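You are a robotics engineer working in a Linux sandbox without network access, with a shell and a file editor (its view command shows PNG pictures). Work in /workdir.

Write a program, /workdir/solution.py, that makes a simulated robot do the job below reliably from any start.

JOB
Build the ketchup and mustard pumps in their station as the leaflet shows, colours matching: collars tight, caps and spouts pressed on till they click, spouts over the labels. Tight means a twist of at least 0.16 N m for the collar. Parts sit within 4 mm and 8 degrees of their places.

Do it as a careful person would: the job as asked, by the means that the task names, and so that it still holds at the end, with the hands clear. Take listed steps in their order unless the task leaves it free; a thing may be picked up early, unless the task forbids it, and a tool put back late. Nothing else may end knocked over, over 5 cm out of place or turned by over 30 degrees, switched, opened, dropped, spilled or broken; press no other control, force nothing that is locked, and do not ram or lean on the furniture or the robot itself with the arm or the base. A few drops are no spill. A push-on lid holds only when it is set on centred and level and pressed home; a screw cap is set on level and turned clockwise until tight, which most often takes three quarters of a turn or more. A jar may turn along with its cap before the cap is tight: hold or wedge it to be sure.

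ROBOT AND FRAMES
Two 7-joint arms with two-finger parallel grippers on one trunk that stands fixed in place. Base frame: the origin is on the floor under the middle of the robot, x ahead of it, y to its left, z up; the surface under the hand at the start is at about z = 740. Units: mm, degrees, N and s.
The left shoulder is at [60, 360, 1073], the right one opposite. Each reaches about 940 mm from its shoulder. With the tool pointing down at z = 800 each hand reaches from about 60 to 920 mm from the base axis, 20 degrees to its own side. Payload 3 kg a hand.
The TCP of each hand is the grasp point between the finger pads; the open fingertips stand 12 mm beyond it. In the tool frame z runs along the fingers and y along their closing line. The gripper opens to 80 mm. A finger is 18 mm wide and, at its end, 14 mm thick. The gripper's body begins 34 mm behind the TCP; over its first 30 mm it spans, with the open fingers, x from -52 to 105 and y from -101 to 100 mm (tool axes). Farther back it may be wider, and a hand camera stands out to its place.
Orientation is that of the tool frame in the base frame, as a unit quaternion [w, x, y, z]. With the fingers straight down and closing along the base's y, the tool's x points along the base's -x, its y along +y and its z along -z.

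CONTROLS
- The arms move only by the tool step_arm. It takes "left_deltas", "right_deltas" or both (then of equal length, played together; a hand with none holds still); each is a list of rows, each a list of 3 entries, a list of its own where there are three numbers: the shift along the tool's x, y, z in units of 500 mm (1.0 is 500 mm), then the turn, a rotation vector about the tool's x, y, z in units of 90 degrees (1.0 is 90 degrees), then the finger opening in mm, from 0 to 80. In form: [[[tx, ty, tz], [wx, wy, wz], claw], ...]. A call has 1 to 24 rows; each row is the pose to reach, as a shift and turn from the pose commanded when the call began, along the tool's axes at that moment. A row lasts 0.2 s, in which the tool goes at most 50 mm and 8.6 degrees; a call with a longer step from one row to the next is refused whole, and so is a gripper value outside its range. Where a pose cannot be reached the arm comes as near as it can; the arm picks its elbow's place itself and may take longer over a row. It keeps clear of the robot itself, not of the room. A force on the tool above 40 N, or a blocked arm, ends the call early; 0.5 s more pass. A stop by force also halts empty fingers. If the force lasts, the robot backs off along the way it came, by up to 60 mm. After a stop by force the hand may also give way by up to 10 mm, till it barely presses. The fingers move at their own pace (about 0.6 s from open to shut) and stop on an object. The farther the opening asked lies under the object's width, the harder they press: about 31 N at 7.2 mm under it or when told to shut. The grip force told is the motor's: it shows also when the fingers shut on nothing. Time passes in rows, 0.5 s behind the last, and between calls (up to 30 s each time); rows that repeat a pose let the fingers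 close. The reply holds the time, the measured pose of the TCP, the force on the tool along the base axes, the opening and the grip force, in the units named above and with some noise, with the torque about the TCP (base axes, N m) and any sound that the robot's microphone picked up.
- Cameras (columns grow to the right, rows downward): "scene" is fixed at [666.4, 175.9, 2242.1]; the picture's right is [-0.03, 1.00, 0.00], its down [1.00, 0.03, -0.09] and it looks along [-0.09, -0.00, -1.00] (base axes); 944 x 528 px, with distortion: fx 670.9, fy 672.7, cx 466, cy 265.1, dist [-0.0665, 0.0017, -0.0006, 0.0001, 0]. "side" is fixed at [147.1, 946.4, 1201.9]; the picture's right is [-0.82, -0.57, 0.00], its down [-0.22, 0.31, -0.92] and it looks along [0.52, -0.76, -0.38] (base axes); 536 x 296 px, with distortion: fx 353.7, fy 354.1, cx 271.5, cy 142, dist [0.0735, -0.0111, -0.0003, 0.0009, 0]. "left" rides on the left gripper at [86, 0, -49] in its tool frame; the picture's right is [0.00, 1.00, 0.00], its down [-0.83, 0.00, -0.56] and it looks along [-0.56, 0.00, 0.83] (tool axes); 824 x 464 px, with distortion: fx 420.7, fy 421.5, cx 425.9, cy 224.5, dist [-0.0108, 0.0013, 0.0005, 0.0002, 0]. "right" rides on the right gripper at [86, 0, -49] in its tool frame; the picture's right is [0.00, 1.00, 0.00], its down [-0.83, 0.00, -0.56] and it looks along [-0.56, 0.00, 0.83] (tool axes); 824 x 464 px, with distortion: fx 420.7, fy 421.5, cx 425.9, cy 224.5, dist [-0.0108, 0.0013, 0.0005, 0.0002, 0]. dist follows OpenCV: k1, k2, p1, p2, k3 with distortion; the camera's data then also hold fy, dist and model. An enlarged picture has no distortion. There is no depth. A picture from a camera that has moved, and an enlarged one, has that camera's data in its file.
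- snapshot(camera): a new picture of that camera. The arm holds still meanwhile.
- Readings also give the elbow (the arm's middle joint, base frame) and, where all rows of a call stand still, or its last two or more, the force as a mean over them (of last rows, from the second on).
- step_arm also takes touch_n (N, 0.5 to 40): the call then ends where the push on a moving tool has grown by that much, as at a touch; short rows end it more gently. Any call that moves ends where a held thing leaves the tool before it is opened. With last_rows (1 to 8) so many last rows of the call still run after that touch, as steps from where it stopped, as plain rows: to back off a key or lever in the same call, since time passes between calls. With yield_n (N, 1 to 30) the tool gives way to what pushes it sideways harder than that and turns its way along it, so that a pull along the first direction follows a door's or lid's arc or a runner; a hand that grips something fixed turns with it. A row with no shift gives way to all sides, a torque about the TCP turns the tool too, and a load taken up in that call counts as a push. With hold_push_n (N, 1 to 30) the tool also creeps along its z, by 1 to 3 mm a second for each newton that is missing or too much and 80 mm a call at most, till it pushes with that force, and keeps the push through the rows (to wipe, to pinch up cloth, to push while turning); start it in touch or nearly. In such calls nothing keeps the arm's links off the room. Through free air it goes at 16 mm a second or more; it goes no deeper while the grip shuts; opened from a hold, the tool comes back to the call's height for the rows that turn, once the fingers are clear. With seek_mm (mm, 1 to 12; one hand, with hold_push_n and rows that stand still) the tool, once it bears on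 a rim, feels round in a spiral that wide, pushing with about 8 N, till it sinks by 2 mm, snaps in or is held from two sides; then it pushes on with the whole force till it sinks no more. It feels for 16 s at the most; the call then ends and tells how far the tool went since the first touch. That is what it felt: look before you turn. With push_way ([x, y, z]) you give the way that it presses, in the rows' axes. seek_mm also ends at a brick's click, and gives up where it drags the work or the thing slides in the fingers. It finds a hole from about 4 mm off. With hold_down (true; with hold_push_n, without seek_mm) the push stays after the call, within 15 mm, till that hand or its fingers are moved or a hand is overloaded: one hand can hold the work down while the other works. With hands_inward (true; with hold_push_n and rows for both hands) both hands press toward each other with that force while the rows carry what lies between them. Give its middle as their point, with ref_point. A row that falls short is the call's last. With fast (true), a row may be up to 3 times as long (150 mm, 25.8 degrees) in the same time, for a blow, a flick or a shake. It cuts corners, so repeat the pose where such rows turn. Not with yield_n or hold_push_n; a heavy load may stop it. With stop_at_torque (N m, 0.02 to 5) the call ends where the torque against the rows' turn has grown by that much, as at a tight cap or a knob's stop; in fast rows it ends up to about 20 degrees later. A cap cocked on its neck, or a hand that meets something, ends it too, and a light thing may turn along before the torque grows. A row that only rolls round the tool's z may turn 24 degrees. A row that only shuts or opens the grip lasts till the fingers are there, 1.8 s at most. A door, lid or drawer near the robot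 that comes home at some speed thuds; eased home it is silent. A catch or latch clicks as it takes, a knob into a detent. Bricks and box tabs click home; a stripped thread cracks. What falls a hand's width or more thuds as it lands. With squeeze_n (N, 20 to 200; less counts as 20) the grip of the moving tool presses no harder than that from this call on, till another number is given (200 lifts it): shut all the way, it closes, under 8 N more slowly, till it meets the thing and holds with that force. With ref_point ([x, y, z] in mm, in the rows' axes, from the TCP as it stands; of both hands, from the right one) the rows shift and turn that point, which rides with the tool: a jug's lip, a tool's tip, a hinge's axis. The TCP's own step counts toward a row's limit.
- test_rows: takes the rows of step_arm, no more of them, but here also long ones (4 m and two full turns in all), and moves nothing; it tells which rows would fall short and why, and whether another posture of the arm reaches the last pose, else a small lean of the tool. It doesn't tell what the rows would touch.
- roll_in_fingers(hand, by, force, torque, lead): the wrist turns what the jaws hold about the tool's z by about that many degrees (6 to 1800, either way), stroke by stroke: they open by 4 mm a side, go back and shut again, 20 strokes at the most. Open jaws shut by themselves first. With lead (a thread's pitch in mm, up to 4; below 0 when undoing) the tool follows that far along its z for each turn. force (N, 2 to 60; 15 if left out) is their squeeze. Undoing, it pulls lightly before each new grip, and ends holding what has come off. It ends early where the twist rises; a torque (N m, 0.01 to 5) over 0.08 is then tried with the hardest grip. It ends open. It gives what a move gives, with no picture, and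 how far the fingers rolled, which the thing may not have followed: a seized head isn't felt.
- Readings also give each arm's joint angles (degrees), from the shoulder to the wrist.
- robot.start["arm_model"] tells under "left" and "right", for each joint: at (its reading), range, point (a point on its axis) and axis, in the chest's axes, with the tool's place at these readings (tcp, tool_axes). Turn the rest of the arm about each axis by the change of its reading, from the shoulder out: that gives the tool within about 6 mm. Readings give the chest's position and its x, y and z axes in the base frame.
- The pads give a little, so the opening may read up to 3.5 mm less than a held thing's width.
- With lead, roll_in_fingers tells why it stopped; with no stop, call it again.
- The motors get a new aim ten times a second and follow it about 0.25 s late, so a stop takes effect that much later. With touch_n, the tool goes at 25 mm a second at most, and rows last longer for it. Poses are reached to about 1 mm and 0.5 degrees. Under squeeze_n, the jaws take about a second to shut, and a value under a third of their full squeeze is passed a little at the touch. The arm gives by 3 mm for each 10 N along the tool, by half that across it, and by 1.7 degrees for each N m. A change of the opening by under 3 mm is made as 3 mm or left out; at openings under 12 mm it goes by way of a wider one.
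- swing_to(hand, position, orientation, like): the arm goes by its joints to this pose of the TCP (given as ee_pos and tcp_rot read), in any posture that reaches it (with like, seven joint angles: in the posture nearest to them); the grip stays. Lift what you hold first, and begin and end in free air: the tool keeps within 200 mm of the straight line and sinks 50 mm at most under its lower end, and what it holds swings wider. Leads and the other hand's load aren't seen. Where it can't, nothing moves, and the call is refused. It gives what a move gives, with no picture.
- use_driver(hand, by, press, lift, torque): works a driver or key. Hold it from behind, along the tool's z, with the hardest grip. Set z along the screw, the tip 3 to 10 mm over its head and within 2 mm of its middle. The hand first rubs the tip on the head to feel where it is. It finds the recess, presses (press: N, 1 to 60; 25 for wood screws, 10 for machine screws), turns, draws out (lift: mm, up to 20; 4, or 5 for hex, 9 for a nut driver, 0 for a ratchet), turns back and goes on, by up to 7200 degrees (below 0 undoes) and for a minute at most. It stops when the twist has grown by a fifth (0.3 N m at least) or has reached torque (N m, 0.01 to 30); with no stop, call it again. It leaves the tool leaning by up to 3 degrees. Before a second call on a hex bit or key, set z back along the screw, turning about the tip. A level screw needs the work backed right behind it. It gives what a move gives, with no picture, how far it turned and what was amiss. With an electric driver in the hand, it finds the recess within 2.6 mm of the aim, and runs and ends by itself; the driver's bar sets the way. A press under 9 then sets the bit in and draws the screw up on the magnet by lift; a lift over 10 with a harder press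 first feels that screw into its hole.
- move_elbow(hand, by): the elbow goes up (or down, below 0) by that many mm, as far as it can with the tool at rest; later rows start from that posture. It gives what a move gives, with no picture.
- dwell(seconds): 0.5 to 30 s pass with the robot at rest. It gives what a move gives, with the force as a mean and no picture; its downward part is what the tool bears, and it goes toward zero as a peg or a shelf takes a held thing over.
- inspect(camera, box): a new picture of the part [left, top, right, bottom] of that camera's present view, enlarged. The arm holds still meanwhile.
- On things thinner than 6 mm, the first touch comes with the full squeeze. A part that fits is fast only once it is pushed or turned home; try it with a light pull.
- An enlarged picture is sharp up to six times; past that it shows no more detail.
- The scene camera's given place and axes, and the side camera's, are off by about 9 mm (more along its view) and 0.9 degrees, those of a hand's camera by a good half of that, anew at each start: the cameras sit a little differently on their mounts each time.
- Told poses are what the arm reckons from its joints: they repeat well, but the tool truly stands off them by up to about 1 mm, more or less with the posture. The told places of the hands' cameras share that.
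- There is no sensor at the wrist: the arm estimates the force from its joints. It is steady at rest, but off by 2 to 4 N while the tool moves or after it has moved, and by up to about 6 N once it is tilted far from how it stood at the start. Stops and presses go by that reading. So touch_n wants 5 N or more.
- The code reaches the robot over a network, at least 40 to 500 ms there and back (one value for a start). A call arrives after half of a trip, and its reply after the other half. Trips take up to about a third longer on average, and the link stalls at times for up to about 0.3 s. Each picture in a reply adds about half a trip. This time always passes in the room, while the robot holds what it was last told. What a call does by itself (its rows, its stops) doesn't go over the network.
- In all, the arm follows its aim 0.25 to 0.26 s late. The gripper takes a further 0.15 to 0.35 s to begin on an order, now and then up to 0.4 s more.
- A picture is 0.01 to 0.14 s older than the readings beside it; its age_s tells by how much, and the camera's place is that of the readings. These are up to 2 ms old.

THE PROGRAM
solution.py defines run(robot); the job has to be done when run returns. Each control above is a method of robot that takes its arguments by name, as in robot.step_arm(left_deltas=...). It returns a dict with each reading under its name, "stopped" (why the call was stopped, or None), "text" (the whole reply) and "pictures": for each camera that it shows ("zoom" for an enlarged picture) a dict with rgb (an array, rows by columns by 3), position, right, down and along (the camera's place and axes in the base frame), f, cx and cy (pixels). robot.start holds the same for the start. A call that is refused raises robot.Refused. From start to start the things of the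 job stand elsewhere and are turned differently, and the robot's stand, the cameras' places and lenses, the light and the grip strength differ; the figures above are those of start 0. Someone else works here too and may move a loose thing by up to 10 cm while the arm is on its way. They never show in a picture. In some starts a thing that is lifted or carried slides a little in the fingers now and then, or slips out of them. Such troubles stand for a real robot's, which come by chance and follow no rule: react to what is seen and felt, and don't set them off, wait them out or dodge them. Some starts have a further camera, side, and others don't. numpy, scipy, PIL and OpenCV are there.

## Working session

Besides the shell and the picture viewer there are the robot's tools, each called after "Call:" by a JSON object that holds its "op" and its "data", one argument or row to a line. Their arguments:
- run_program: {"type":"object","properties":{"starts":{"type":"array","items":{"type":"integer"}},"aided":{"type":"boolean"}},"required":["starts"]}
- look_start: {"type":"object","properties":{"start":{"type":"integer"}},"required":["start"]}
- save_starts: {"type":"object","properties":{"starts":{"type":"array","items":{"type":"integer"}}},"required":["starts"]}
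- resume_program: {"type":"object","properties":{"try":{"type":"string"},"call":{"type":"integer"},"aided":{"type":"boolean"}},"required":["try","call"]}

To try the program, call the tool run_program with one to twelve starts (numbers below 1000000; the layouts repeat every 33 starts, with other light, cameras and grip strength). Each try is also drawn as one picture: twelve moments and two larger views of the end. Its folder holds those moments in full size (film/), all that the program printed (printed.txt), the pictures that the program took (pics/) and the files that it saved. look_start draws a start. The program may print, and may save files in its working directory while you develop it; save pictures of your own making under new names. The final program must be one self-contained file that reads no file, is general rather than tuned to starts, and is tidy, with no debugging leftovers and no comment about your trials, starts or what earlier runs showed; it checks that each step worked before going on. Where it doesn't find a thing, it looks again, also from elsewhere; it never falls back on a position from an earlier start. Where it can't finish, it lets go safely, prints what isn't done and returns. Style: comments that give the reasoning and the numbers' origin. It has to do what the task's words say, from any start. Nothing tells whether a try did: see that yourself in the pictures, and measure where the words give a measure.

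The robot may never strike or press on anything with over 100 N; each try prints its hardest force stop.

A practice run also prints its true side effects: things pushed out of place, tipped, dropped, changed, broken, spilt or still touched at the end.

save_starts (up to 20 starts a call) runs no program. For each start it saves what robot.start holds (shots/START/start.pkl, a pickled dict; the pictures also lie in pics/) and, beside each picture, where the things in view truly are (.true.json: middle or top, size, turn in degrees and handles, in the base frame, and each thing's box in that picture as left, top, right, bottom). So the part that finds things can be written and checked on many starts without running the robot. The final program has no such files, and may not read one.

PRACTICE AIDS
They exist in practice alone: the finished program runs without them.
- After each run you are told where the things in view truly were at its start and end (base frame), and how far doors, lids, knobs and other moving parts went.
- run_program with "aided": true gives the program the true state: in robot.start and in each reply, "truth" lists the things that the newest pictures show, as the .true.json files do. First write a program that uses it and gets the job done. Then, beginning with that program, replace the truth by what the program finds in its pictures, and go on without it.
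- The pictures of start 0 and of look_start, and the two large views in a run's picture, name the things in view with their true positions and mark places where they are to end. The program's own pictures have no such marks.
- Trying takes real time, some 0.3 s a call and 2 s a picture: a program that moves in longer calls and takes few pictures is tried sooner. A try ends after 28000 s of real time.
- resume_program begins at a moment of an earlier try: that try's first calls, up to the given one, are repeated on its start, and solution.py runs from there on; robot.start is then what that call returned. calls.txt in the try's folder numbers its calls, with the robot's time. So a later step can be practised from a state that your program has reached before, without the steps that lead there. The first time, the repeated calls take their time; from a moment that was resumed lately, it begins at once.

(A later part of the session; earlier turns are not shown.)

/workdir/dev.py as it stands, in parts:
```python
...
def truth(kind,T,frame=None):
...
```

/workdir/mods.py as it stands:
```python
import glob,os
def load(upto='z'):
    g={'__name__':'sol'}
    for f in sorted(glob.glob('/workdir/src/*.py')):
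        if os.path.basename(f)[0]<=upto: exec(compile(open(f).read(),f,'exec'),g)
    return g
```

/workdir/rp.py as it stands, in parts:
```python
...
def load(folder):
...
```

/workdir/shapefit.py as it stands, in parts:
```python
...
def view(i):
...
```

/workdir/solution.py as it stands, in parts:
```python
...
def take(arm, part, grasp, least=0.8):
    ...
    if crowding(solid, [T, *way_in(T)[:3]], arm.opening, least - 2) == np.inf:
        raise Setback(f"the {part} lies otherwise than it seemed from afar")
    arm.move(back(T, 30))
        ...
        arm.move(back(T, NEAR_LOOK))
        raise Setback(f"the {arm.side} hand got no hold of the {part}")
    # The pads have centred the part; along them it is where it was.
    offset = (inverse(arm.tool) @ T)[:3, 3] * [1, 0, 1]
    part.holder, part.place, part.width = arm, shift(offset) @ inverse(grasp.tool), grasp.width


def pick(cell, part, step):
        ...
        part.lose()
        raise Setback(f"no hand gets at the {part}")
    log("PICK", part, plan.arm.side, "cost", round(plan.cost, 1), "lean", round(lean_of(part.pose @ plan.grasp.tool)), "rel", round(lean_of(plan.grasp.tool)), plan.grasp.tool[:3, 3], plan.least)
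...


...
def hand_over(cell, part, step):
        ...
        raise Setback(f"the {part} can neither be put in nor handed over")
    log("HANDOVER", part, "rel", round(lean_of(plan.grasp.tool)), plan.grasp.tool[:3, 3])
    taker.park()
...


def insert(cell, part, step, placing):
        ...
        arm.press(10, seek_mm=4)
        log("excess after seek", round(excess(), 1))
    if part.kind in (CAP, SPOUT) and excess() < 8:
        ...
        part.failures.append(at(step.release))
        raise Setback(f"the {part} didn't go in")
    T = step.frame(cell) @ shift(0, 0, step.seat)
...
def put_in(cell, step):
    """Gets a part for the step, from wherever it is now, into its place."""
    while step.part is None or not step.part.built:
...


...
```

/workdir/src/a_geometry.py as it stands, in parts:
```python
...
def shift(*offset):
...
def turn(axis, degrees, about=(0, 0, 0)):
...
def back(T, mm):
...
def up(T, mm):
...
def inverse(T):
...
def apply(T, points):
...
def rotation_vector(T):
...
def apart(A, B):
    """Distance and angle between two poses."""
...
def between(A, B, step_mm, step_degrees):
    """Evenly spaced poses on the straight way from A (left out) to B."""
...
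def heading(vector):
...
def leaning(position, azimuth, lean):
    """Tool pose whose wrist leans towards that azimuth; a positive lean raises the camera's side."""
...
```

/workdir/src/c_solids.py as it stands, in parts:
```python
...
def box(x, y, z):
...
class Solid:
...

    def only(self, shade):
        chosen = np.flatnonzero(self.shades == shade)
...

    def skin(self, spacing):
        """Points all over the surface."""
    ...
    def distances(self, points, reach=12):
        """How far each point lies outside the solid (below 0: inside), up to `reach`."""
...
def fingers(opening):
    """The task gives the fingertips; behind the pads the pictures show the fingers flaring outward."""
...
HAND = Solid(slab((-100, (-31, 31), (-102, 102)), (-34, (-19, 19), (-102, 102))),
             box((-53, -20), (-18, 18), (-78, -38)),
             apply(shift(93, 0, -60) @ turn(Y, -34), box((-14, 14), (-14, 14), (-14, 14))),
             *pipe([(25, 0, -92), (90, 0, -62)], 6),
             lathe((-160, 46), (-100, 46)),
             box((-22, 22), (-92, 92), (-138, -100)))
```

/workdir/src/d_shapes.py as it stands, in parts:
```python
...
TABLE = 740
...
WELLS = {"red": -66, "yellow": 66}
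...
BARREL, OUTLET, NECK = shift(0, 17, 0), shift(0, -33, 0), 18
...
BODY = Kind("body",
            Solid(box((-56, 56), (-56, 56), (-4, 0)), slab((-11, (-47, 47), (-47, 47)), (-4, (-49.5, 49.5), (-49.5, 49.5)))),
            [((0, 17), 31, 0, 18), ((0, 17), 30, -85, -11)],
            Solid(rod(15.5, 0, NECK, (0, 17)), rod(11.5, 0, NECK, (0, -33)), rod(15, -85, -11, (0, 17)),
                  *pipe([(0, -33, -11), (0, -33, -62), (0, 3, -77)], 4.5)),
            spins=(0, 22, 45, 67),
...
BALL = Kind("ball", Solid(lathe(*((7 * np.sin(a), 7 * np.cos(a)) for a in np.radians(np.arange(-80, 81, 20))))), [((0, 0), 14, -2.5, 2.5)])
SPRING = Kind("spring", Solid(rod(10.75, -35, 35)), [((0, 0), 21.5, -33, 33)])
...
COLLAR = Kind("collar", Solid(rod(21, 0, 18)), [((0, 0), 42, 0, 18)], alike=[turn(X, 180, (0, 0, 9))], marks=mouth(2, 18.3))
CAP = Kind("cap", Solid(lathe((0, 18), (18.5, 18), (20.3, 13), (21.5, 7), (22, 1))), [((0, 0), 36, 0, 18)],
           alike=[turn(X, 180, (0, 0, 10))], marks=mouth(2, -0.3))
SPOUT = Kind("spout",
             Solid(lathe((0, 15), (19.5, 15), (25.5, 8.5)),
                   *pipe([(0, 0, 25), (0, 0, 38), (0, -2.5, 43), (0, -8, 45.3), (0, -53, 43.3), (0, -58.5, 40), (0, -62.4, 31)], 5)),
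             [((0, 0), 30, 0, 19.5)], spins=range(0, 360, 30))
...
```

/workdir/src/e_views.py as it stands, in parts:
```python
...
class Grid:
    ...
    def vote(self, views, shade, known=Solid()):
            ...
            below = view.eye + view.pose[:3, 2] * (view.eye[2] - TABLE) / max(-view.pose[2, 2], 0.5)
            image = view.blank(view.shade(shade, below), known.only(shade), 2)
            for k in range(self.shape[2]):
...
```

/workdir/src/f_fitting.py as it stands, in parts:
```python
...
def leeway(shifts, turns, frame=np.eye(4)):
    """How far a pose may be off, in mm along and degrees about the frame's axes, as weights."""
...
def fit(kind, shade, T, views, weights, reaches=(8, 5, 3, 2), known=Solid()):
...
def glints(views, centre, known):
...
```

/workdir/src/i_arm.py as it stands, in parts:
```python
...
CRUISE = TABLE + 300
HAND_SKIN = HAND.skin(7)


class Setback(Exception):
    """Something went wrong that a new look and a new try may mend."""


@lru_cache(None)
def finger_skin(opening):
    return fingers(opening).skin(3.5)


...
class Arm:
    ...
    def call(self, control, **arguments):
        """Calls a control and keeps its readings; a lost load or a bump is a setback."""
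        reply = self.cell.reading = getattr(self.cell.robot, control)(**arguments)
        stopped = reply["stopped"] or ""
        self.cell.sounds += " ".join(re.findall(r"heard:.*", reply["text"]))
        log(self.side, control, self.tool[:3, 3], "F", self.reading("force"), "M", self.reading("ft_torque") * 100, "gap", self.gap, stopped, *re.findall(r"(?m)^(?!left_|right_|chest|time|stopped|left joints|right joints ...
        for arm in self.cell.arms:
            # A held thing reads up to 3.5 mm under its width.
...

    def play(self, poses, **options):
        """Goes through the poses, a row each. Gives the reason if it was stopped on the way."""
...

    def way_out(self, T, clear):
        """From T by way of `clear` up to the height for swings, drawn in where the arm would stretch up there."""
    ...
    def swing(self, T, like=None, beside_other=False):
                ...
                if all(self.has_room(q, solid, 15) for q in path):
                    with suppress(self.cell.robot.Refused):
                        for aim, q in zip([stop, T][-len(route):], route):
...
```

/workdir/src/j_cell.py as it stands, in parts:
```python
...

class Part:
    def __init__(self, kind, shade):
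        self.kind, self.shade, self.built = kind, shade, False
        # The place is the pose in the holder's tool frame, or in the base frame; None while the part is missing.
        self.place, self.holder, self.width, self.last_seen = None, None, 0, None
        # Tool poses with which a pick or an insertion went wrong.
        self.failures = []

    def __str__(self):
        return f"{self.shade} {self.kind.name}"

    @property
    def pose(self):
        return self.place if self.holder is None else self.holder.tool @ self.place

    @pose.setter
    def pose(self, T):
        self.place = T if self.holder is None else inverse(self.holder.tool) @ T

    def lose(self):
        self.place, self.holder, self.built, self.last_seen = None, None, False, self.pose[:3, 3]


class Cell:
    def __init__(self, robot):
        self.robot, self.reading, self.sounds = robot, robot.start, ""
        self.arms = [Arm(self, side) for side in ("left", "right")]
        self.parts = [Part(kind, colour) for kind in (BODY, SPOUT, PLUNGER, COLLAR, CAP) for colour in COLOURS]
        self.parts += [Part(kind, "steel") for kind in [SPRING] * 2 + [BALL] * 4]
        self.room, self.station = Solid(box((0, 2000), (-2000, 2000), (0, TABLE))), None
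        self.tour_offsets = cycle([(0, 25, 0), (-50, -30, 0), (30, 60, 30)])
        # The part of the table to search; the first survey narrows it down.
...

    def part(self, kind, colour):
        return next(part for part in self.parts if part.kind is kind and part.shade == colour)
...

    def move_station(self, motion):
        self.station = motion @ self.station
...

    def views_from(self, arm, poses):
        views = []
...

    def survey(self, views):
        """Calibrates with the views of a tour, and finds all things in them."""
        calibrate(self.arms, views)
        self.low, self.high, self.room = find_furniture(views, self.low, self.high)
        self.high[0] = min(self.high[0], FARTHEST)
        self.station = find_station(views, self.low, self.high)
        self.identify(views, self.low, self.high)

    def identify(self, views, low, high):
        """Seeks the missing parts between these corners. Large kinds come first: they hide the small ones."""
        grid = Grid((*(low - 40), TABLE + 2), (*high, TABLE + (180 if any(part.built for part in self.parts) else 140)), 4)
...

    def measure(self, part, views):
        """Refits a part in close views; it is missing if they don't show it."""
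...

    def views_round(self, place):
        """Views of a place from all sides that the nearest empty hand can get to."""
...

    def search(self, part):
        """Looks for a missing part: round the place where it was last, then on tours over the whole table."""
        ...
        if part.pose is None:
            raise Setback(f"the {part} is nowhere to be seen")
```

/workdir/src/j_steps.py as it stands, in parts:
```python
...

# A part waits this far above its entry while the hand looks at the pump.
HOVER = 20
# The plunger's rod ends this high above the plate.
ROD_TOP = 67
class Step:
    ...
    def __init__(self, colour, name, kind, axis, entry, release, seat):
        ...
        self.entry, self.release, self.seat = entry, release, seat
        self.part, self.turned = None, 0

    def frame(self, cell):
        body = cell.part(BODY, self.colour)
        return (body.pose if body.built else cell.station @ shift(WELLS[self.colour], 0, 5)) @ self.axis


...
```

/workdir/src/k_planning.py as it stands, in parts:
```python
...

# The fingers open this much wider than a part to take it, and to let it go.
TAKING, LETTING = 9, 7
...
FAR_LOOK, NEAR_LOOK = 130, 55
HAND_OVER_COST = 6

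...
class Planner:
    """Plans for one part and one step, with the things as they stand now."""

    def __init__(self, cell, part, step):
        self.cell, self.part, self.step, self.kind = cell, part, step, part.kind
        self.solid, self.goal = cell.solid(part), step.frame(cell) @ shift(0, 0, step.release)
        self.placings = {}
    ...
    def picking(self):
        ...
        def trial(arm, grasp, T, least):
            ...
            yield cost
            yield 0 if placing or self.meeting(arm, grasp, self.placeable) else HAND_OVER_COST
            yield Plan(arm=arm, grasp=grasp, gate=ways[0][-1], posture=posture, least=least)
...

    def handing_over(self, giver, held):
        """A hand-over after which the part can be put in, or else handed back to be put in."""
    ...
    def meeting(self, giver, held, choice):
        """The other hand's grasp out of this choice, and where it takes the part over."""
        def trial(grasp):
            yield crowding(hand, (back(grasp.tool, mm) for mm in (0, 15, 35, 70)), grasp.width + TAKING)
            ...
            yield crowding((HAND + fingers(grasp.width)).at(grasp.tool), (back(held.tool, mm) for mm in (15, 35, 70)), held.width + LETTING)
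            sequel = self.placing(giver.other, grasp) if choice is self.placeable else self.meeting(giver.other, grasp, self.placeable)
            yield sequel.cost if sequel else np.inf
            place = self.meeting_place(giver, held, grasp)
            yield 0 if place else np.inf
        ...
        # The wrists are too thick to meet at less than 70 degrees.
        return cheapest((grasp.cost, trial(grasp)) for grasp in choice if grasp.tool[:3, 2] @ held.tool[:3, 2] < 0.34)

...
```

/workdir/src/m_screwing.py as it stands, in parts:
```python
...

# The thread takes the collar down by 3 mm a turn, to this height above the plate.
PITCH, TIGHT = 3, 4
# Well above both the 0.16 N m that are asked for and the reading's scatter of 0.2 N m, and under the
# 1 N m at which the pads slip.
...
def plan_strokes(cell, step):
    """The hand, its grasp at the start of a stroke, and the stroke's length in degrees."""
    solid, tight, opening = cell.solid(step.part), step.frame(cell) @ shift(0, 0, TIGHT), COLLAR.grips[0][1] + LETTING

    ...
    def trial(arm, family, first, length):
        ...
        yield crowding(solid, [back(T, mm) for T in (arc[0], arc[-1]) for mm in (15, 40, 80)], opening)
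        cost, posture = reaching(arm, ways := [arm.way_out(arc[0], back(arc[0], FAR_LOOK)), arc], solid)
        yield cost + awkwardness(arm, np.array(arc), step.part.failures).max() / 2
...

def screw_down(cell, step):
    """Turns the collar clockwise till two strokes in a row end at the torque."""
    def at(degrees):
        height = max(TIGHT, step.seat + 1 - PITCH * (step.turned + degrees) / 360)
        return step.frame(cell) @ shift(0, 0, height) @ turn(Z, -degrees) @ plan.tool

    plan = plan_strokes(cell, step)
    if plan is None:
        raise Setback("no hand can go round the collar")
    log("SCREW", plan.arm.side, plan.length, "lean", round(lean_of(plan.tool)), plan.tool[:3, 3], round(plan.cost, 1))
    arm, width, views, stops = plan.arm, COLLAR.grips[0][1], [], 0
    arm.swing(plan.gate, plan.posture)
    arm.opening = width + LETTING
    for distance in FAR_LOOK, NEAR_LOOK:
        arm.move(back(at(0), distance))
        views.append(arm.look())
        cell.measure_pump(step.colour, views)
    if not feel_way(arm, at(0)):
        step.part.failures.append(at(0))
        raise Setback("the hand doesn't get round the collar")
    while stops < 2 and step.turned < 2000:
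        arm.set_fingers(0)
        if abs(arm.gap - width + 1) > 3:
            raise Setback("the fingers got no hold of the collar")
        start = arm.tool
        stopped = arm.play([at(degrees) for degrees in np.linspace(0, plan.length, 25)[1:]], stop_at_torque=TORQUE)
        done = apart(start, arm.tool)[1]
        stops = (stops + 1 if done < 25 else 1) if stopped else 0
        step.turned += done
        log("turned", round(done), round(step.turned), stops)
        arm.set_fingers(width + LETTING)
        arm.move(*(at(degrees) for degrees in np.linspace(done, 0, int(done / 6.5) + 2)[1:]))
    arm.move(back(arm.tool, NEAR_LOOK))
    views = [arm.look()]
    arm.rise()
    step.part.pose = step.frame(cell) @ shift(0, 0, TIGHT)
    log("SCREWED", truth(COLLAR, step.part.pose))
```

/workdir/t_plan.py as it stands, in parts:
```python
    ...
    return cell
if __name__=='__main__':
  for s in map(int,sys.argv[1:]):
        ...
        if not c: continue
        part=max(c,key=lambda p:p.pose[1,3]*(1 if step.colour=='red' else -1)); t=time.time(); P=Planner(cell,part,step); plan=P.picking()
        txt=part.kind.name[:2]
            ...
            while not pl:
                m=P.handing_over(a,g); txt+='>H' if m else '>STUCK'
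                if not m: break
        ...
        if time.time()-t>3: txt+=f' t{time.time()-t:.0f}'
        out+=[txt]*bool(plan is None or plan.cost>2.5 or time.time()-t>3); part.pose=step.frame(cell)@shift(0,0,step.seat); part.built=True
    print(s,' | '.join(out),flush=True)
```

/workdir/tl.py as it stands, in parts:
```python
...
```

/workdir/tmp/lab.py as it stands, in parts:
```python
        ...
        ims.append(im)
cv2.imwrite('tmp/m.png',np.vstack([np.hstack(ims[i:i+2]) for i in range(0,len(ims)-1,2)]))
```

```bash
cd /workdir && cp -r src tmp/src_ctx5 && python - <<'E'
def sub(p,old,new):
    t=open(p).read(); assert t.count(old)==1,(p,old,t.count(old)); open(p,'w').write(t.replace(old,new))
def cut(p,a,b,new):
    t=open(p).read(); i=t.index(a); j=t.index(b,i) if b else len(t); open(p,'w').write(t[:i]+new+t[j:])

# solids
cut('src/c_solids.py','    def only(self, shade):','    def skin(self','''    def only(self, chosen):
        return Solid(*(self.pieces[k] for k in np.flatnonzero(chosen)), planes=self.planes[chosen])

''')
sub('src/e_views.py','known.only(shade)','known.only(known.shades == shade)')
sub('src/f_fitting.py','known.only(shade)','known.only(known.shades == shade)')

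# arm
cut('src/i_arm.py','    def play(self','    def way_out(self','''    def play(self, poses, openings=None, **options):
        """Goes through the poses, a row each. Gives the reason if it was stopped on the way."""
        openings, stopped = openings or [self.opening] * len(poses), ""
        self.opening = openings[-1]
        for k in range(0, len(poses), 24):
            steps = [inverse(self.tool) @ T for T in poses[k:k + 24]]
            rows = [[(D[:3, 3] / 500).tolist(), (rotation_vector(D) / (np.pi / 2)).tolist(), float(opening)]
                    for D, opening in zip(steps, openings[k:])]
            stopped = stopped or self.call("step_arm", **{f"{self.side}_deltas": rows}, **options)
        return stopped

    def rows_through(self, *way):
        """Poses on straight lines through these, well within a row's limits."""
        return [T for A, B in zip([self.tool, *way], way) for T in between(A, B, 40, 7.5)]

    def move(self, *way):
        """Rows count from the commanded pose, which a press leaves deeper than the tool: a second call makes up for that."""
        self.play(self.rows_through(*way))
        if apart(self.tool, way[-1])[0] > 6:
            self.play(self.rows_through(way[-1]))
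        if apart(self.tool, way[-1])[0] > 15:
            raise Setback(f"the {self.side} arm fell short")

    def feel_way(self, T):
        """Goes towards T till it touches something. A stop is tried once more, as the force reading wavers."""
        for _ in range(2):
            start = self.tool
            stopped = self.play(self.rows_through(T), touch_n=TOUCH)
            if not stopped or min(apart(self.tool, T)[0], apart(self.tool, start)[0]) < 1.5 or np.linalg.norm(self.reading("force")) > TOUCH:
                break

    def set_fingers(self, opening):
        self.play([self.tool], [opening])

    def press(self, newtons, **options):
        """Pushes straight down with this force for two seconds."""
        self.play([self.tool] * 10, hold_push_n=newtons, push_way=(-self.tool[2, :3]).tolist(), **options)

    def let_go(self, distance=NEAR):
        """Opens the fingers if they are shut, and draws them back."""
        if self.opening == 0:
            self.set_fingers(min(80, self.gap + LETTING + 1.5))
        self.move(back(self.tool, distance))

''')
sub('src/i_arm.py','HAND_SKIN = HAND.skin(7)\n','''# A hand comes in straight from the first distance, and looks from the second.
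FAR, NEAR = 130, 55
# The fingers open this much wider than a part to take it, and to let it go.
TAKING, LETTING = 9, 7
# The force reading is up to 4 N off in motion; the station slides at about 14 N from the side.
TOUCH = 8
HAND_SKIN = HAND.skin(7)
''')
sub('src/i_arm.py','''        reply = self.cell.reading = getattr(self.cell.robot, control)(**arguments)
        stopped''','''        try:
            reply = self.cell.reading = getattr(self.cell.robot, control)(**arguments)
        except self.cell.robot.Refused as refusal:
            raise Refusal(f"the robot refused a move: {refusal}") from refusal
        stopped''')
sub('src/i_arm.py','with suppress(self.cell.robot.Refused):','with suppress(Refusal):')
sub('src/i_arm.py','''may mend."""

''','''may mend."""


class Refusal(Setback):
    """The robot didn't make a move."""

''')

# cell
cut('src/j_cell.py','class Part:','class Cell:','''class Part:
    def __init__(self, kind, shade):
        self.kind, self.shade, self.built = kind, shade, False
        # The place is the pose in the holder's tool frame, or in the base frame; None while the part is missing.
        self.place, self.holder, self.width, self.last_seen = None, None, 0, None
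        # What went wrong so far: tool poses, places where the part wasn't to be had, and mishaps in its present hold.
        self.failures, self.letdowns, self.fumbles = [], [], 0

    def __str__(self):
        return f"{self.shade} {self.kind.name}"

    @property
    def pose(self):
        return self.place if self.holder is None else self.holder.tool @ self.place

    @pose.setter
    def pose(self, T):
        self.place = T if self.holder is None else inverse(self.holder.tool) @ T

    @property
    def middle(self):
        return apply(self.pose, self.kind.middle)

    def letdowns_here(self):
        return sum(np.linalg.norm(place - self.middle) < 8 for place in self.letdowns)

    def lose(self):
        self.place, self.holder, self.built, self.fumbles, self.last_seen = None, None, False, 0, self.middle


''')
cut('src/j_cell.py','        self.room, self.station =','    def part(self','''        self.room, self.station, self.station_in_doubt = Solid(box((0, 2000), (-2000, 2000), (0, TABLE))), None, False
        self.tour_offsets = cycle([(0, 25, 0), (-50, -30, 0), (30, 60, 30)])
        # The corners of the part of the table that the hands reach.
        self.low = self.high = None

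''')
cut('src/j_cell.py','    def survey(self','    def identify(self','''    def survey(self, views):
        """Calibrates with the views of a tour, and finds all things in them."""
        calibrate(self.arms, views)
        self.low, self.high, self.room = find_furniture(views, (350, -850), (1250, 900))
        self.high[0] = min(self.high[0], FARTHEST)
        self.station = find_station(views, self.low, self.high)
        if self.station is not None:
            self.identify(views, self.low, self.high)

''')
cut('src/j_cell.py','    def measure(self','    def views_round(self','''    def doubt(self, part):
        """Takes a part off the map. A place that disappoints again and again holds something else."""
        part.letdowns.append(part.middle)
        if part.letdowns_here() == 4:
            self.room += part.kind.solid.at(part.pose)
        part.lose()

    def confirm(self, part, view):
        """Checks in a close view that a part is still there, and corrects its place. One view can't tell the
        distance, least of all to a spring's blurred outline; what counts is the place between the fingers."""
        kind, known, doubt = part.kind, self.solid(part), 0.15 if part.kind is SPRING else 0.7
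        if kind is BALL:
            T, share = fit_ball(part.middle, [view], known, 5)
            T = shift((T[:3, 3] + part.middle) / 2)
        else:
            T, share = fit(kind, part.shade, part.pose, [view], leeway((doubt, 2, doubt), 2 * doubt, view.tool), (6, 3, 2), known)
        log("confirm", part, T[:3, 3], round(share, 2), "moved", (apply(T, kind.middle) - part.middle) @ view.tool[:3, :3], truth(kind, T, view.tool))
        if share > (0.35 if part.shade == "steel" else 0.6):
            part.pose = T
        # If other views have found the part here again, they are right.
        elif not part.letdowns_here():
            self.doubt(part)
            raise Setback(f"the {part} isn't where it was")

    def measure_pump(self, colour, view):
        """Refits a pump's plate, which is level and at a known height."""
        body = self.part(BODY, colour)
        T, share = fit(BODY, colour, body.pose, [view], leeway((10, 10, 0.4), (0.1, 0.1, 5)), (10, 6, 3, 2), self.solid(body))
        log("pump", colour, T[:3, 3], round(share, 2), "moved", T[:3, 3] - body.pose[:3, 3], round(apart(T, body.pose)[1], 1), truth(BODY, T))
        if share < 0.6:
            self.station_in_doubt = True
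            raise Setback(f"the {colour} pump isn't where it was")
        # A pump has some play in its well; beyond that it is the station that has moved.
        self.move_built(T @ inverse(body.pose), None if max(apart(T, body.pose)) > 2 else body.pose[:3, 3])

''')
cut('src/j_cell.py','    def move_station(self','    def views_from(self','''    def move_built(self, motion, pump=None):
        """Moves what is built in at that pump's place, or else the station with all in it."""
        for part in self.parts:
            if part.built and (pump is None or np.linalg.norm(part.pose[:2, 3] - pump[:2]) < 60):
                part.pose = motion @ part.pose
        if pump is None:
            self.station = motion @ self.station

''')
cut('src/j_cell.py','    def search(self',None,'''    def surroundings(self, place, reach):
        """Views round a place and then of the whole table, each with the corners of what they show."""
        if place is not None:
            place = np.clip(place[:2], self.low, self.high)
            yield self.views_round(place), np.maximum(place - reach, self.low), np.minimum(place + reach, self.high)
        yield self.tour(), self.low, self.high

    def search(self, part):
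        """Looks for a missing part, first round the place where it was last."""
        place, part.last_seen = part.last_seen, None
        for views, low, high in self.surroundings(place, 200):
            self.identify(views, low, high)
            if part.pose is not None:
                break

    def search_station(self):
        for views, low, high in self.surroundings(self.station[:3, 3], 280):
            T = find_station(views, low, high)
            if T is not None:
                # The labels may not show in these views, and nobody turns the station round.
                T = min(T, T @ turn(Z, 180), key=lambda T: apart(T, self.station)[1])
                log("station", T[:3, 3], "moved", apart(T, self.station))
                self.move_built(T @ inverse(self.station))
                self.station_in_doubt = False
                return
        raise Setback("the station is nowhere to be seen")
''')

# steps
cut('src/j_steps.py','# A part waits','# The plunger','''# A part waits this far above its entry, and the hand this far back from there, while it looks at the pump.
HOVER, STAND_OFF = 20, 40
''')
sub('src/j_steps.py','''        self.part, self.turned = None, 0
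''','''        # The part in work, whether it was last lowered or dropped over the place, and how fast it sits.
        self.part, self.underway, self.turned, self.clicked = None, False, 0, False
''')
sub('src/j_steps.py','''    def frame(self, cell):
        body = cell.part(BODY, self.colour)
        return (body.pose if body.built else cell.station @ shift(WELLS[self.colour], 0, 5)) @ self.axis
''','''    def frame(self, cell, height):
        """The part's pose on its way in, at that height."""
        body = cell.part(BODY, self.colour)
        return (body.pose if body.built else cell.station @ shift(WELLS[self.colour], 0, 5)) @ self.axis @ shift(0, 0, height)

    def settle(self, cell):
        self.part.holder, self.part.place, self.part.built, self.underway = None, self.frame(cell, self.seat), True, False
''')

# planning
cut('src/k_planning.py','# The fingers open this much','HAND_OVER_COST = 6','')
t=open('src/k_planning.py').read().replace('FAR_LOOK','FAR').replace('NEAR_LOOK','NEAR').replace('step.frame(cell) @ shift(0, 0, step.release)','step.frame(cell, step.release)'); open('src/k_planning.py','w').write(t)
sub('src/k_planning.py','''            cost, posture = reaching(arm, ways := [arm.way_out(T, up(T, fall)), arm.way_out(T, back(T, NEAR))], self.solid)
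''','''            ways = [[T, *arm.way_out(up(T, fall), back(up(T, fall), STAND_OFF))], arm.way_out(T, back(T, NEAR))]
            cost, posture = reaching(arm, ways, self.solid)
''')
cut('src/k_planning.py','    def handing_over(self','        def trial(grasp):','''    def meeting(self, giver, held):
        """A grasp with which the other hand can take the part over and put it in, and where it does so."""
''')
sub('src/k_planning.py','''            sequel = self.placing(giver.other, grasp) if choice is self.placeable else self.meeting(giver.other, grasp, self.placeable)
            yield sequel.cost if sequel else np.inf
''','''            placing = self.placing(giver.other, grasp)
            yield placing.cost if placing else np.inf
''')
sub('src/k_planning.py','for grasp in choice if grasp.tool','for grasp in self.placeable if grasp.tool')
sub('src/k_planning.py','self.meeting(arm, grasp, self.placeable) else','self.meeting(arm, grasp) else')
E
cat > src/l_handling.py <<'E'
# ----------------------------------------------------------------------------------------------
# Taking a part, handing it over and putting it in.
# ----------------------------------------------------------------------------------------------

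# Push fits take up to 30 N; the force stop is at 40 N.
PRESS = 30


def measure_held(part, view):
    """Refits a part that may have slid or turned between the pads, with the holder's view and the other hand's.
    A spring's outline is too blurred for that."""
    if part.shade != "steel":
        own = part.holder.look()
        T, share = fit(part.kind, part.shade, part.pose, [view, own], leeway((3, 0.5, 3), (2, 10, 4), own.tool), (10, 6, 3, 2))
        log("held", part, round(share, 2), "change", (apply(T, part.kind.middle) - part.middle) @ own.tool[:3, :3], np.degrees(rotation_vector(T @ inverse(part.pose))) @ own.tool[:3, :3], "before", truth(part.kind, part.pose, own.tool), "after", truth(part.kind, T, own.tool))
        if share > 0.45:
            part.pose = T


def take(arm, part, grasp, least=0.8):
    """Comes in on the part, looking at it on the way, and shuts the fingers on it."""
    cell, arm.opening = arm.cell, grasp.width + TAKING
    arm.move(back(part.pose @ grasp.tool, NEAR))
    if part.holder:
        measure_held(part, arm.look())
    elif part.built:
        cell.measure_pump(part.shade, arm.look())
    else:
        cell.confirm(part, arm.look())
    T = part.pose @ grasp.tool
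    if crowding(cell.solid(part) + arm.other.solid(), [T, *way_in(T)[:2]], arm.opening, least - 2) == np.inf:
        raise Setback(f"the {part} lies otherwise than it seemed from afar")
    arm.feel_way(T)
    if apart(arm.tool, T)[0] < 3:
        arm.set_fingers(0)
    if arm.opening or not -3.5 < arm.gap - grasp.width < 2:
        part.failures.append(T)
        part.fumbles += 1
        if part.holder is None:
            cell.doubt(part)
        raise Setback(f"the {arm.side} hand got no hold of the {part}")
    # The pads have centred the part; along them it is where it was.
    offset = (inverse(arm.tool) @ T)[:3, 3] * [1, 0, 1]
    part.holder, part.place, part.width, part.fumbles = arm, shift(offset) @ inverse(grasp.tool), grasp.width, 0


def pick(cell, step):
    part = step.part
    plan = Planner(cell, step).picking()
    if plan is None:
        cell.doubt(part)
        raise Setback(f"no hand gets at the {part}")
    log("PICK", part, plan.arm.side, "cost", round(plan.cost, 1), "lean", round(lean_of(part.pose @ plan.grasp.tool)), "rel", round(lean_of(plan.grasp.tool)), plan.grasp.tool[:3, 3], plan.least)
    plan.arm.swing(plan.gate, plan.posture)
    take(plan.arm, part, plan.grasp, plan.least)


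def hand_over(part, plan):
    giver, taker = part.holder, part.holder.other
    log("HANDOVER", part, "rel", round(lean_of(plan.grasp.tool)), plan.grasp.tool[:3, 3])
    taker.park()
    giver.swing(plan.pose @ inverse(part.place), plan.giving)
    taker.swing(back(part.pose @ plan.grasp.tool, FAR), plan.taking, beside_other=True)
    take(taker, part, plan.grasp)
    giver.let_go(FAR)
    giver.park()


def set_down(cell, part):
    """Lays a held part on a free patch of the table that both hands reach, to be found and taken anew."""
    arm, plan = part.holder, setting_down(cell, part)
    if plan is None:
        raise Setback(f"there is no room to lay the {part} down")
    log("SETDOWN", part, plan.tool[:3, 3], round(plan.cost, 1))
    arm.swing(plan.gate, plan.posture)
    arm.move(up(plan.tool, 110), up(plan.tool, 25))
    arm.feel_way(up(plan.tool, -5))
    part.lose()
    arm.let_go()


def carry_over(cell, step, placing):
    """Brings the held part over its place, and measures the pump on the way."""
    def at(height):
        return step.frame(cell, height) @ placing.tool

    part, arm = step.part, step.part.holder
    # The part looks the same in the pose that the plan has chosen for it.
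    part.place = inverse(placing.tool)
    arm.swing(placing.gate, placing.posture)
    arm.move(back(at(step.entry + HOVER), STAND_OFF))
    if part.kind is not BODY:
        cell.measure_pump(step.colour, arm.look())
        log("carried", part, truth(part.kind, part.pose, arm.tool))
    step.underway = True
    # The part may have slid down in the fingers: the last 10 mm go by touch.
    arm.move(at(step.entry + HOVER), at(step.entry + 10))


def insert(cell, step):
    """Lowers the held part by touch, presses it home if it is a push fit, and lets it go."""
    def excess():
        return part.pose[2, 3] - step.frame(cell, step.release)[2, 3]

    part, arm, cell.sounds = step.part, step.part.holder, ""
    # A part that the hand takes all the way to its seat is to be felt there.
    beyond = 8 * (step.release == step.seat)
    arm.feel_way(step.frame(cell, step.release - beyond) @ inverse(part.place))
    log("excess", round(excess(), 1))
    if excess() > 3:
        arm.press(10, seek_mm=4 + 2 * part.fumbles)
        log("excess after seek", round(excess(), 1))
    # A part that has slid in the fingers is deeper than it seems; well past its entry it is guided anyway.
    if excess() > np.clip(step.entry - step.release - 4, 3, 10) or beyond and excess() < -5.5:
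        part.failures.append(step.frame(cell, step.release) @ inverse(part.place))
        part.fumbles += 1
        step.underway, cell.station_in_doubt = False, part.kind is BODY
        raise Setback(f"the {part} didn't go in")
    step.settle(cell)
    if part.kind in (CAP, SPOUT):
        arm.press(PRESS)
        step.clicked = "snap" in cell.sounds or "click" in cell.sounds
    arm.let_go()
    log("PLACED", part, cell.sounds)
    check_seat(cell, step, arm)


def check_seat(cell, step, arm):
    """A body has to show level in its well; a ball has to thud into the barrel, or glint in the outlet.
    The other parts have been felt to go in."""
    part, there = step.part, True
    if part.kind is BODY:
        try:
            cell.measure_pump(step.colour, arm.look())
        except Setback:
            there = False
    elif part.kind is BALL:
        there = "thud" in cell.sounds if step.axis is BARREL else sum(glints([arm.look()], part.middle, Solid())) > 0.5
    else:
        log("seen", arm.look() and "", truth(part.kind, part.pose))
    log("there", there)
    if not there:
        part.lose()
        step.underway = part.kind is BALL
        raise Setback(f"the {part} doesn't show in its place")


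def choose_part(cell, step):
    """A part in the hand comes first, then one that has just been lost, then one that has given the least trouble.
    Of equal parts, each pump gets those on its own side."""
    def rank(part):
        aside = np.inf if part.pose is None else part.pose[1, 3] * (-1 if step.colour == "red" else 1)
        return part.holder is None, part.last_seen is None, part.pose is None, len(part.letdowns), aside

    return min((part for part in cell.parts if part.kind is step.kind and part.shade in (step.colour, "steel") and not part.built), key=rank)


def put_in(cell, step):
    """Gets a part for the step, from wherever it is now, into its place."""
    while step.part is None or not step.part.built:
        part = step.part = choose_part(cell, step)
        if part.pose is None:
            cell.search(part)
            # What went missing right over its place, and is nowhere else, has dropped in.
            if part.pose is None and step.underway and part.kind is not BODY:
                step.settle(cell)
            step.underway = False
            if part.pose is None:
                raise Setback(f"the {part} is nowhere to be seen")
        elif part.holder is None:
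            pick(cell, step)
        else:
            planner, held = Planner(cell, step), Grasp(part.kind, inverse(part.place), part.width)
            if part.fumbles < 2 and (placing := planner.placing(part.holder, held)):
                carry_over(cell, step, placing)
                insert(cell, step)
            elif part.fumbles < 2 and (meeting := planner.meeting(part.holder, held)):
                hand_over(part, meeting)
            else:
                set_down(cell, part)
                raise Setback(f"the {part} has to be taken anew")


def press_home(cell, step):
    """Presses a cap or a spout once more that hasn't clicked."""
    if not step.clicked:
        pick(cell, step)
        insert(cell, step)
    if not step.clicked:
        raise Setback(f"the {step.part} didn't click")
E
cat >> src/k_planning.py <<'E'


def setting_down(cell, part):
    """An upright tool pose in which the held part rests on the table, clear of all else; best on the other arm's side."""
    def trial(T):
        # The part may topple or roll when it is let go.
        room = things.distances(apply(T, skin) * [1, 1, 0] + (TABLE + 4) * Z, 60).min()
        yield 8 * (1 - room / 60) ** 2 if room > 5 else np.inf
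        yield crowding(solid, [up(T, mm) for mm in (6, 40, 80)], part.width + LETTING)
        cost, posture = reaching(arm, ways := [arm.way_out(T, up(T, 110))], solid)
        yield cost
        yield Plan(tool=T, gate=ways[0][-1], posture=posture)

    arm, solid, skin = part.holder, cell.solid(part), apply(part.place, part.kind.skin)
    things, height = solid.only(solid.high[:, 2] > TABLE), TABLE + max(skin[:, 2].max(), 12)
    return cheapest((np.hypot(x - 570, y + 50 * arm.outward) / 200 + abs(azimuth) / 500, trial(leaning((x, y, height), azimuth, 0)))
                    for x, y, azimuth in product(np.arange(cell.low[0] + 90, 850, 30), range(-330, 331, 30), range(-135, 181, 45)))
E
python - <<'E'
def sub(p,old,new):
    t=open(p).read(); assert t.count(old)==1,(p,old,t.count(old)); open(p,'w').write(t.replace(old,new))
def cut(p,a,b,new):
    t=open(p).read(); i=t.index(a); j=t.index(b,i) if b else len(t); open(p,'w').write(t[:i]+new+t[j:])
sub('src/k_planning.py','''    """Plans for one part and one step, with the things as they stand now."""

    def __init__(self, cell, part, step):
        self.cell, self.part, self.step, self.kind = cell, part, step, part.kind
        self.solid, self.goal = cell.solid(part), step''','''    """Plans for a step's part, with the things as they stand now."""

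    def __init__(self, cell, step):
        self.cell, self.part, self.step, self.kind = cell, step.part, step, step.kind
        self.solid, self.goal = cell.solid(step.part), step''')
t=open('src/m_screwing.py').read().replace('FAR_LOOK','FAR').replace('NEAR_LOOK','NEAR').replace('step.frame(cell) @ shift(0, 0, TIGHT)','step.frame(cell, TIGHT)'); open('src/m_screwing.py','w').write(t)
cut('src/m_screwing.py','def screw_down',None,'''def screw_down(cell, step):
    """Turns the collar clockwise till two strokes in a row end at the torque."""
    def at(degrees):
        return step.frame(cell, max(TIGHT, step.seat + 1 - PITCH * (step.turned + degrees) / 360)) @ turn(Z, -degrees) @ plan.tool

    def arc(first, last, per_row):
        return [at(degrees) for degrees in np.linspace(first, last, min(int(abs(last - first) / per_row) + 2, 23))[1:]]

    plan = plan_strokes(cell, step)
    if plan is None:
        raise Setback("no hand can go round the collar")
    log("SCREW", plan.arm.side, plan.length, "lean", round(lean_of(plan.tool)), plan.tool[:3, 3], round(plan.cost, 1))
    arm, width, stops = plan.arm, COLLAR.grips[0][1], 0
    arm.swing(plan.gate, plan.posture)
    arm.opening = width + LETTING
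    arm.move(back(at(0), NEAR))
    cell.measure_pump(step.colour, arm.look())
    # Should the strokes go wrong, the next plan will keep away from these.
    step.part.failures.append(at(0))
    arm.feel_way(at(0))
    if apart(arm.tool, at(0))[0] > 3:
        raise Setback("the hand doesn't get round the collar")
    arm.set_fingers(0)
    while True:
        if abs(arm.gap - width + 1) > 3:
            raise Setback("the fingers got no hold of the collar")
        start = arm.tool
        # A stop takes a quarter of a second: near the thread's end the hand turns slowly, or the station would turn along.
        stopped = arm.play(arc(0, plan.length, 7.5 if step.turned + plan.length < 0.85 * THREAD else 3), stop_at_torque=TORQUE)
        done = apart(start, arm.tool)[1]
        stops = (stops + 1 if done < 25 else 1) if stopped else 0
        step.turned += done
        log("turned", round(done), round(step.turned), stops)
        if stops == 2 or step.turned > 2 * THREAD:
            break
        way = [arm.tool, *arc(done, 0, 7.5)]
        arm.play(way + way[-1:], [width + LETTING] * len(way) + [0])
    if not 0.6 * THREAD < step.turned <= 2 * THREAD:
        step.turned %= 2 * THREAD
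        raise Setback("the collar doesn't run down its thread")
    step.part.pose = step.frame(cell, TIGHT)
    arm.let_go()
    log("SCREWED", arm.look() and "", truth(COLLAR, step.part.pose))
''')
cut('src/m_screwing.py','# The thread takes','# Well above','''# The thread takes the collar down by 3 mm a turn, from its seat to this height above the plate: that makes 960 degrees,
# and up to a turn more passes before it catches.
PITCH, TIGHT, THREAD = 3, 4, 960
''')
E
cat > src/n_job.py <<'E'
# ----------------------------------------------------------------------------------------------
# The job.
# ----------------------------------------------------------------------------------------------

TRIES = 10


def withdraw(cell):
    """After a setback both hands get clear of the work; one that holds a part keeps it."""
    for arm in cell.arms:
        if arm.load is None and (cell.solid() + arm.other.hand()).distances(arm.tool[None, :3, 3], 50)[0] < 50 + 80 * (arm.opening == 0):
            with suppress(Setback):
                arm.let_go(80)
    for arm in cell.arms:
        with suppress(Setback):
            arm.rise()


def carry_out(cell, step):
    """Does a step, taking it up again after each setback. Tells whether it is done."""
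    for _ in range(TRIES):
        try:
            if cell.station_in_doubt:
                cell.search_station()
            put_in(cell, step)
            if step.kind is COLLAR:
                screw_down(cell, step)
            elif step.kind in (CAP, SPOUT):
                press_home(cell, step)
            return True
        except Setback as setback:
            print(f"{step.name}: {setback}")
            withdraw(cell)
    return False


def run(robot):
    cell, steps = Cell(robot), leaflet_steps()
    # What three tours don't show is sought again when its turn comes.
    for _ in range(3):
        if cell.station is None or any(part.pose is None for part in cell.parts):
            cell.survey(cell.tour())
    while steps and cell.station is not None and carry_out(cell, steps[0]):
        steps.pop(0)
    for arm in cell.arms:
        with suppress(Setback):
            if arm.load:
                set_down(cell, arm.load)
        with suppress(Setback):
            arm.park()
    print("Not done: " + ", ".join(step.name for step in steps) if steps else "Both pumps are built.")
E
python -m pyflakes --version 2>/dev/null; python build.py dev; grep -n "FAR_LOOK\|NEAR_LOOK\|feel_way(arm\|step.frame(cell)\|move_station" src/*
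```

```text
2011 lines
```

```bash
cd /workdir && cat > ed.py <<'E'
def sub(p,old,new):
    p='src/'+p; t=open(p).read(); assert t.count(old)==1,(p,old,t.count(old)); open(p,'w').write(t.replace(old,new))
def cut(p,a,b,new):
    p='src/'+p; t=open(p).read(); i=t.index(a); j=t.index(b,i) if b else len(t); open(p,'w').write(t[:i]+new+t[j:])
E
python - <<'E'
from ed import *
sub('n_job.py','''        if arm.load is None and (cell.solid() + arm.other.hand()).distances(arm.tool[None, :3, 3], 50)[0] < 50 + 80 * (arm.opening == 0):
''','''        room = (cell.solid() + arm.other.hand()).distances(arm.tool[None, :3, 3], 50)[0]
        if arm.load is None and (arm.opening == 0 or room < 50):
''')
sub('j_steps.py','''        # The part in work, whether it was last lowered or dropped over the place, and how fast it sits.
        self.part, self.underway, self.turned, self.clicked = None, False, 0, False''','''        # The part in work, whether it went missing right over its place, and how fast it sits.
        self.part, self.dropped, self.turned, self.clicked = None, False, 0, False''')
sub('j_steps.py','self.part.built, self.underway = None, self.frame(cell, self.seat), True, False','self.part.built = None, self.frame(cell, self.seat), True')
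sub('l_handling.py','    step.underway = True\n','')
sub('l_handling.py','        step.underway, cell.station_in_doubt = False, part.kind is BODY\n','        cell.station_in_doubt = part.kind is BODY\n')
sub('l_handling.py','        step.underway = part.kind is BALL\n','')
sub('l_handling.py','''    part.holder, part.place, part.width, part.fumbles = arm, shift(offset) @ inverse(grasp.tool), grasp.width, 0
''','''    part.holder, part.place, part.width = arm, shift(offset) @ inverse(grasp.tool), grasp.width
    part.built, part.fumbles = False, 0
''')
sub('l_handling.py','''    take(plan.arm, part, plan.grasp, plan.least)
''','''    take(plan.arm, part, plan.grasp, plan.least)
    step.dropped = False
''')
cut('l_handling.py','def put_in','        elif part.holder is None:','''def recover(cell, step):
    """Finds the step's part again. What went missing right over its place, and is nowhere else, has dropped in."""
    part = step.part
    if part.last_seen is not None and np.linalg.norm(part.last_seen[:2] - step.frame(cell, 0)[:2, 3]) < 40:
        step.dropped = part.kind is not BODY
    cell.search(part)
    if part.pose is None and step.dropped:
        step.settle(cell)
    elif part.pose is None:
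        raise Setback(f"the {part} is nowhere to be seen")


def put_in(cell, step):
    """Gets a part for the step, from wherever it is now, into its place."""
    while step.part is None or not step.part.built:
        part = step.part = step.part if step.dropped else choose_part(cell, step)
        if part.pose is None:
            recover(cell, step)
''')
E
cat > tmp/short.py <<'E'
def run(robot):
    cell, steps = Cell(robot), leaflet_steps()
    cell.survey(cell.tour())
    for step in steps[:2]:
        carry_out(cell, step)
    for step in steps[6:12]:
        cell.room += step.kind.solid.at(step.frame(cell, step.seat))
    for step in steps[12:]:
        carry_out(cell, step)
        if step.kind is SPOUT and step.part.built:
            cell.views_round(step.part.pose[:3, 3]); log("seen", truth(SPOUT, step.part.pose))
    for arm in cell.arms:
        with suppress(Setback):
            arm.park()
TRIES = 4
E
cat > tmp/st4.py <<'E'
import sys; sys.path.insert(0,'.')
from sv import *
import re
f='runs/026_start10'; V=run_views(f); room,st,P,lo,hi=pickle.load(open('tmp/world10.pkl','rb'))
print([k for k in V if k>650])
G['match_drawing']=lambda *a,m=match_drawing:(r:=m(*a),print('contrast',r[1]))[0]
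for a,b in (655,675),(680,706),(712,745):
    vs=[v for k,v in V.items() if a<=k<=b]; T=find_station(vs,st[:2,3]-250,st[:2,3]+250); print(len(vs),None if T is None else (T[:3,3],heading(T[:3,0])))
print(st[:3,3])
E
python tmp/st4.py; sed -i 's/Planner(cell,part,step)/(setattr(step,"part",part),Planner(cell,step))[1]/; s/P.handing_over(a,g)/P.meeting(a,g)/; s/step.frame(cell)@shift(0,0,step.seat)/step.frame(cell,step.seat)/' t_plan.py; time (python t_plan.py 0 1 2 3 4 5 6 7 8 9 > tmp/o1 & python t_plan.py 10 11 12 13 14 16 17 22 23 > tmp/o2; wait; cat tmp/o1 tmp/o2)
```

```text
[653, 659, 662, 665, 668, 671, 674, 678, 685, 691, 694, 697, 700, 703, 706, 710, 717, 722, 725, 728, 731, 734, 737, 741, 748, 754, 757, 760, 763, 766, 769, 773]
contrast 0.1856110762897672
6 None
contrast 0.18033381568213389
7 None
contrast 0.2647162230134828
8 None
[643.8  64.9 835. ]
0 bo l30>30 c1.9 t7 | ca r15>STUCK c12.5 | ba l42>0 c3.6 | sp l6>STUCK c12.1 t22 | sp r8>H>0 c6.3 t4
1 bo l3>H>15 c6.5 t11 | bo r0>0 c0.8 t3 | sp l32>75 c3.5 | sp l6>H>0 c6.1 t4 | sp r7>H>0 c6.1 t3
2 bo r16>STUCK c12.6 t11 | ba l12>0 c2.5 | sp l46>45 c2.5 | ba r36>STUCK c13.6 | sp l9>STUCK c12.2 t8 | sp r7>H>0 c6.2 t4
3 sp l33>STUCK c13.5 | sp r7>H>0 c6.2 t4
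4 ba r18>0 c2.7 | ca NONE[733.  51. 741.] t15 | sp l10>H>0 c6.1 t3 | sp r15>H>0 c6.2 t5
5 ba r42>0 c3.3 | pl l9>H>0 c6.7 | sp l6>H>0 c6.2 t4 | sp r25>H>0 c6.5 t3
6 ba l47!>0 c2.4 t12 | sp l8>H>15 c6.2 t3 | sp r7>H>0 c6.1
7 bo r31>H>0 c7.1 t5 | sp l7!>7 c1.4 t13 | sp l7>H>0 c6.1 t3 | sp r6>H>0 c6.1 t3
8 bo l30>75 c4.3 t6 | bo r0>0 c1.0 t5 | ba l0!>0 c4.2 t15 | co NONE[862. 100. 740.] t14 | sp l8>STUCK c12.2 t9 | sp r1>H>0 c6.2 t4
9 bo r26>H>0 c6.6 t5 | sp NONE[751. 216. 762.] t18 | sp r6>H>0 c6.2
10 sp l15>H>15 c6.5 t7 | sp r0>H>0 c6.4 | sp l6>H>0 c6.1 t4 | sp r7>H>0 c6.2 t3
11 pl l8>H>0 c6.7 t4 | sp l10>H>0 c6.1 t3 | sp r8>H>0 c6.1 t5
12 bo l15>H>30 c6.5 t15 | sp r12!>12 c2.3 t14 | sp l7>H>0 c6.2 t3 | sp r8>H>0 c6.2 t3
13 bo r15>15 c1.0 t4 | pl r9>H>0 c6.3 t3 | sp l29>H>15 c6.4 t3 | sp r9>H>0 c6.2 t4
14 bo r0>0 c0.9 t4 | sp l8!>8 c1.6 t17 | ca l25!>25 c1.3 t23 | sp l6>STUCK c12.1 t21 | sp r27>H>0 c7.5 t3
16 pl l0>H>0 c6.4 t6 | sp l8>H>0 c6.2 | sp r6>H>0 c6.1 t3
17 bo l43>30 c2.2 t6 | sp l8>H>0 c6.2 t3 | sp r8>H>0 c6.1
22 sp l17>H>0 c6.4 t3 | sp r4>H>0 c6.1 t4
23 bo l30>30 c1.5 t3 | bo r13>60 c3.2 | sp l7>STUCK c12.1 t14 | sp r24>H>0 c6.4 t4
real	5m4.187s
user	9m11.311s
sys	0m1.104s
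```

```bash
cd /workdir && cat > tmp/top.py <<'E'
"""top view of the world model of starts"""
import sys; sys.path.insert(0,'.')
from sv import *
from t_plan import world
def draw(cell,hands=(),k=0.55):
    im=np.full((int(700*k),int(1500*k),3),255,np.uint8); S=cell.solid()
    P=lambda p:((p[:,[1,0]]-[-720,400])*k).astype(np.int32)
    for piece,sh in sorted(zip(S.pieces,S.shades),key=lambda x:x[0][...,2].max()):
        z=piece[...,2].max(); col={'red':(0,0,220),'yellow':(0,190,230),'steel':(200,120,0)}.get(sh,(235,235,235) if z<741 else (200,200,200) if z<750 else (130,130,130))
        cv2.fillConvexPoly(im,cv2.convexHull(P(piece.reshape(-1,3))),col)
    for H in hands:
        for piece in H.pieces: cv2.polylines(im,[cv2.convexHull(P(piece.reshape(-1,3)))],True,(0,160,0))
    for x in range(500,1100,100): cv2.putText(im,str(x),(0,int((x-400)*k)),0,0.35,(0,0,0))
    for y in range(-600,800,200): cv2.putText(im,str(y),(int((y+720)*k),10),0,0.35,(0,0,0))
    return im
if __name__=='__main__':
    ims=[]
    for s in map(int,sys.argv[1:]):
        im=draw(world(s)); cv2.putText(im,str(s),(40,40),0,1,(0,0,0),2); ims.append(im)
    ims+=[ims[0]*0]*(len(ims)%2)
    cv2.imwrite('tmp/m.png',np.vstack([np.hstack(ims[i:i+2]) for i in range(0,len(ims),2)]))
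E
python tmp/top.py 0 2 4 8 9 14
```

```text
(no output)
```

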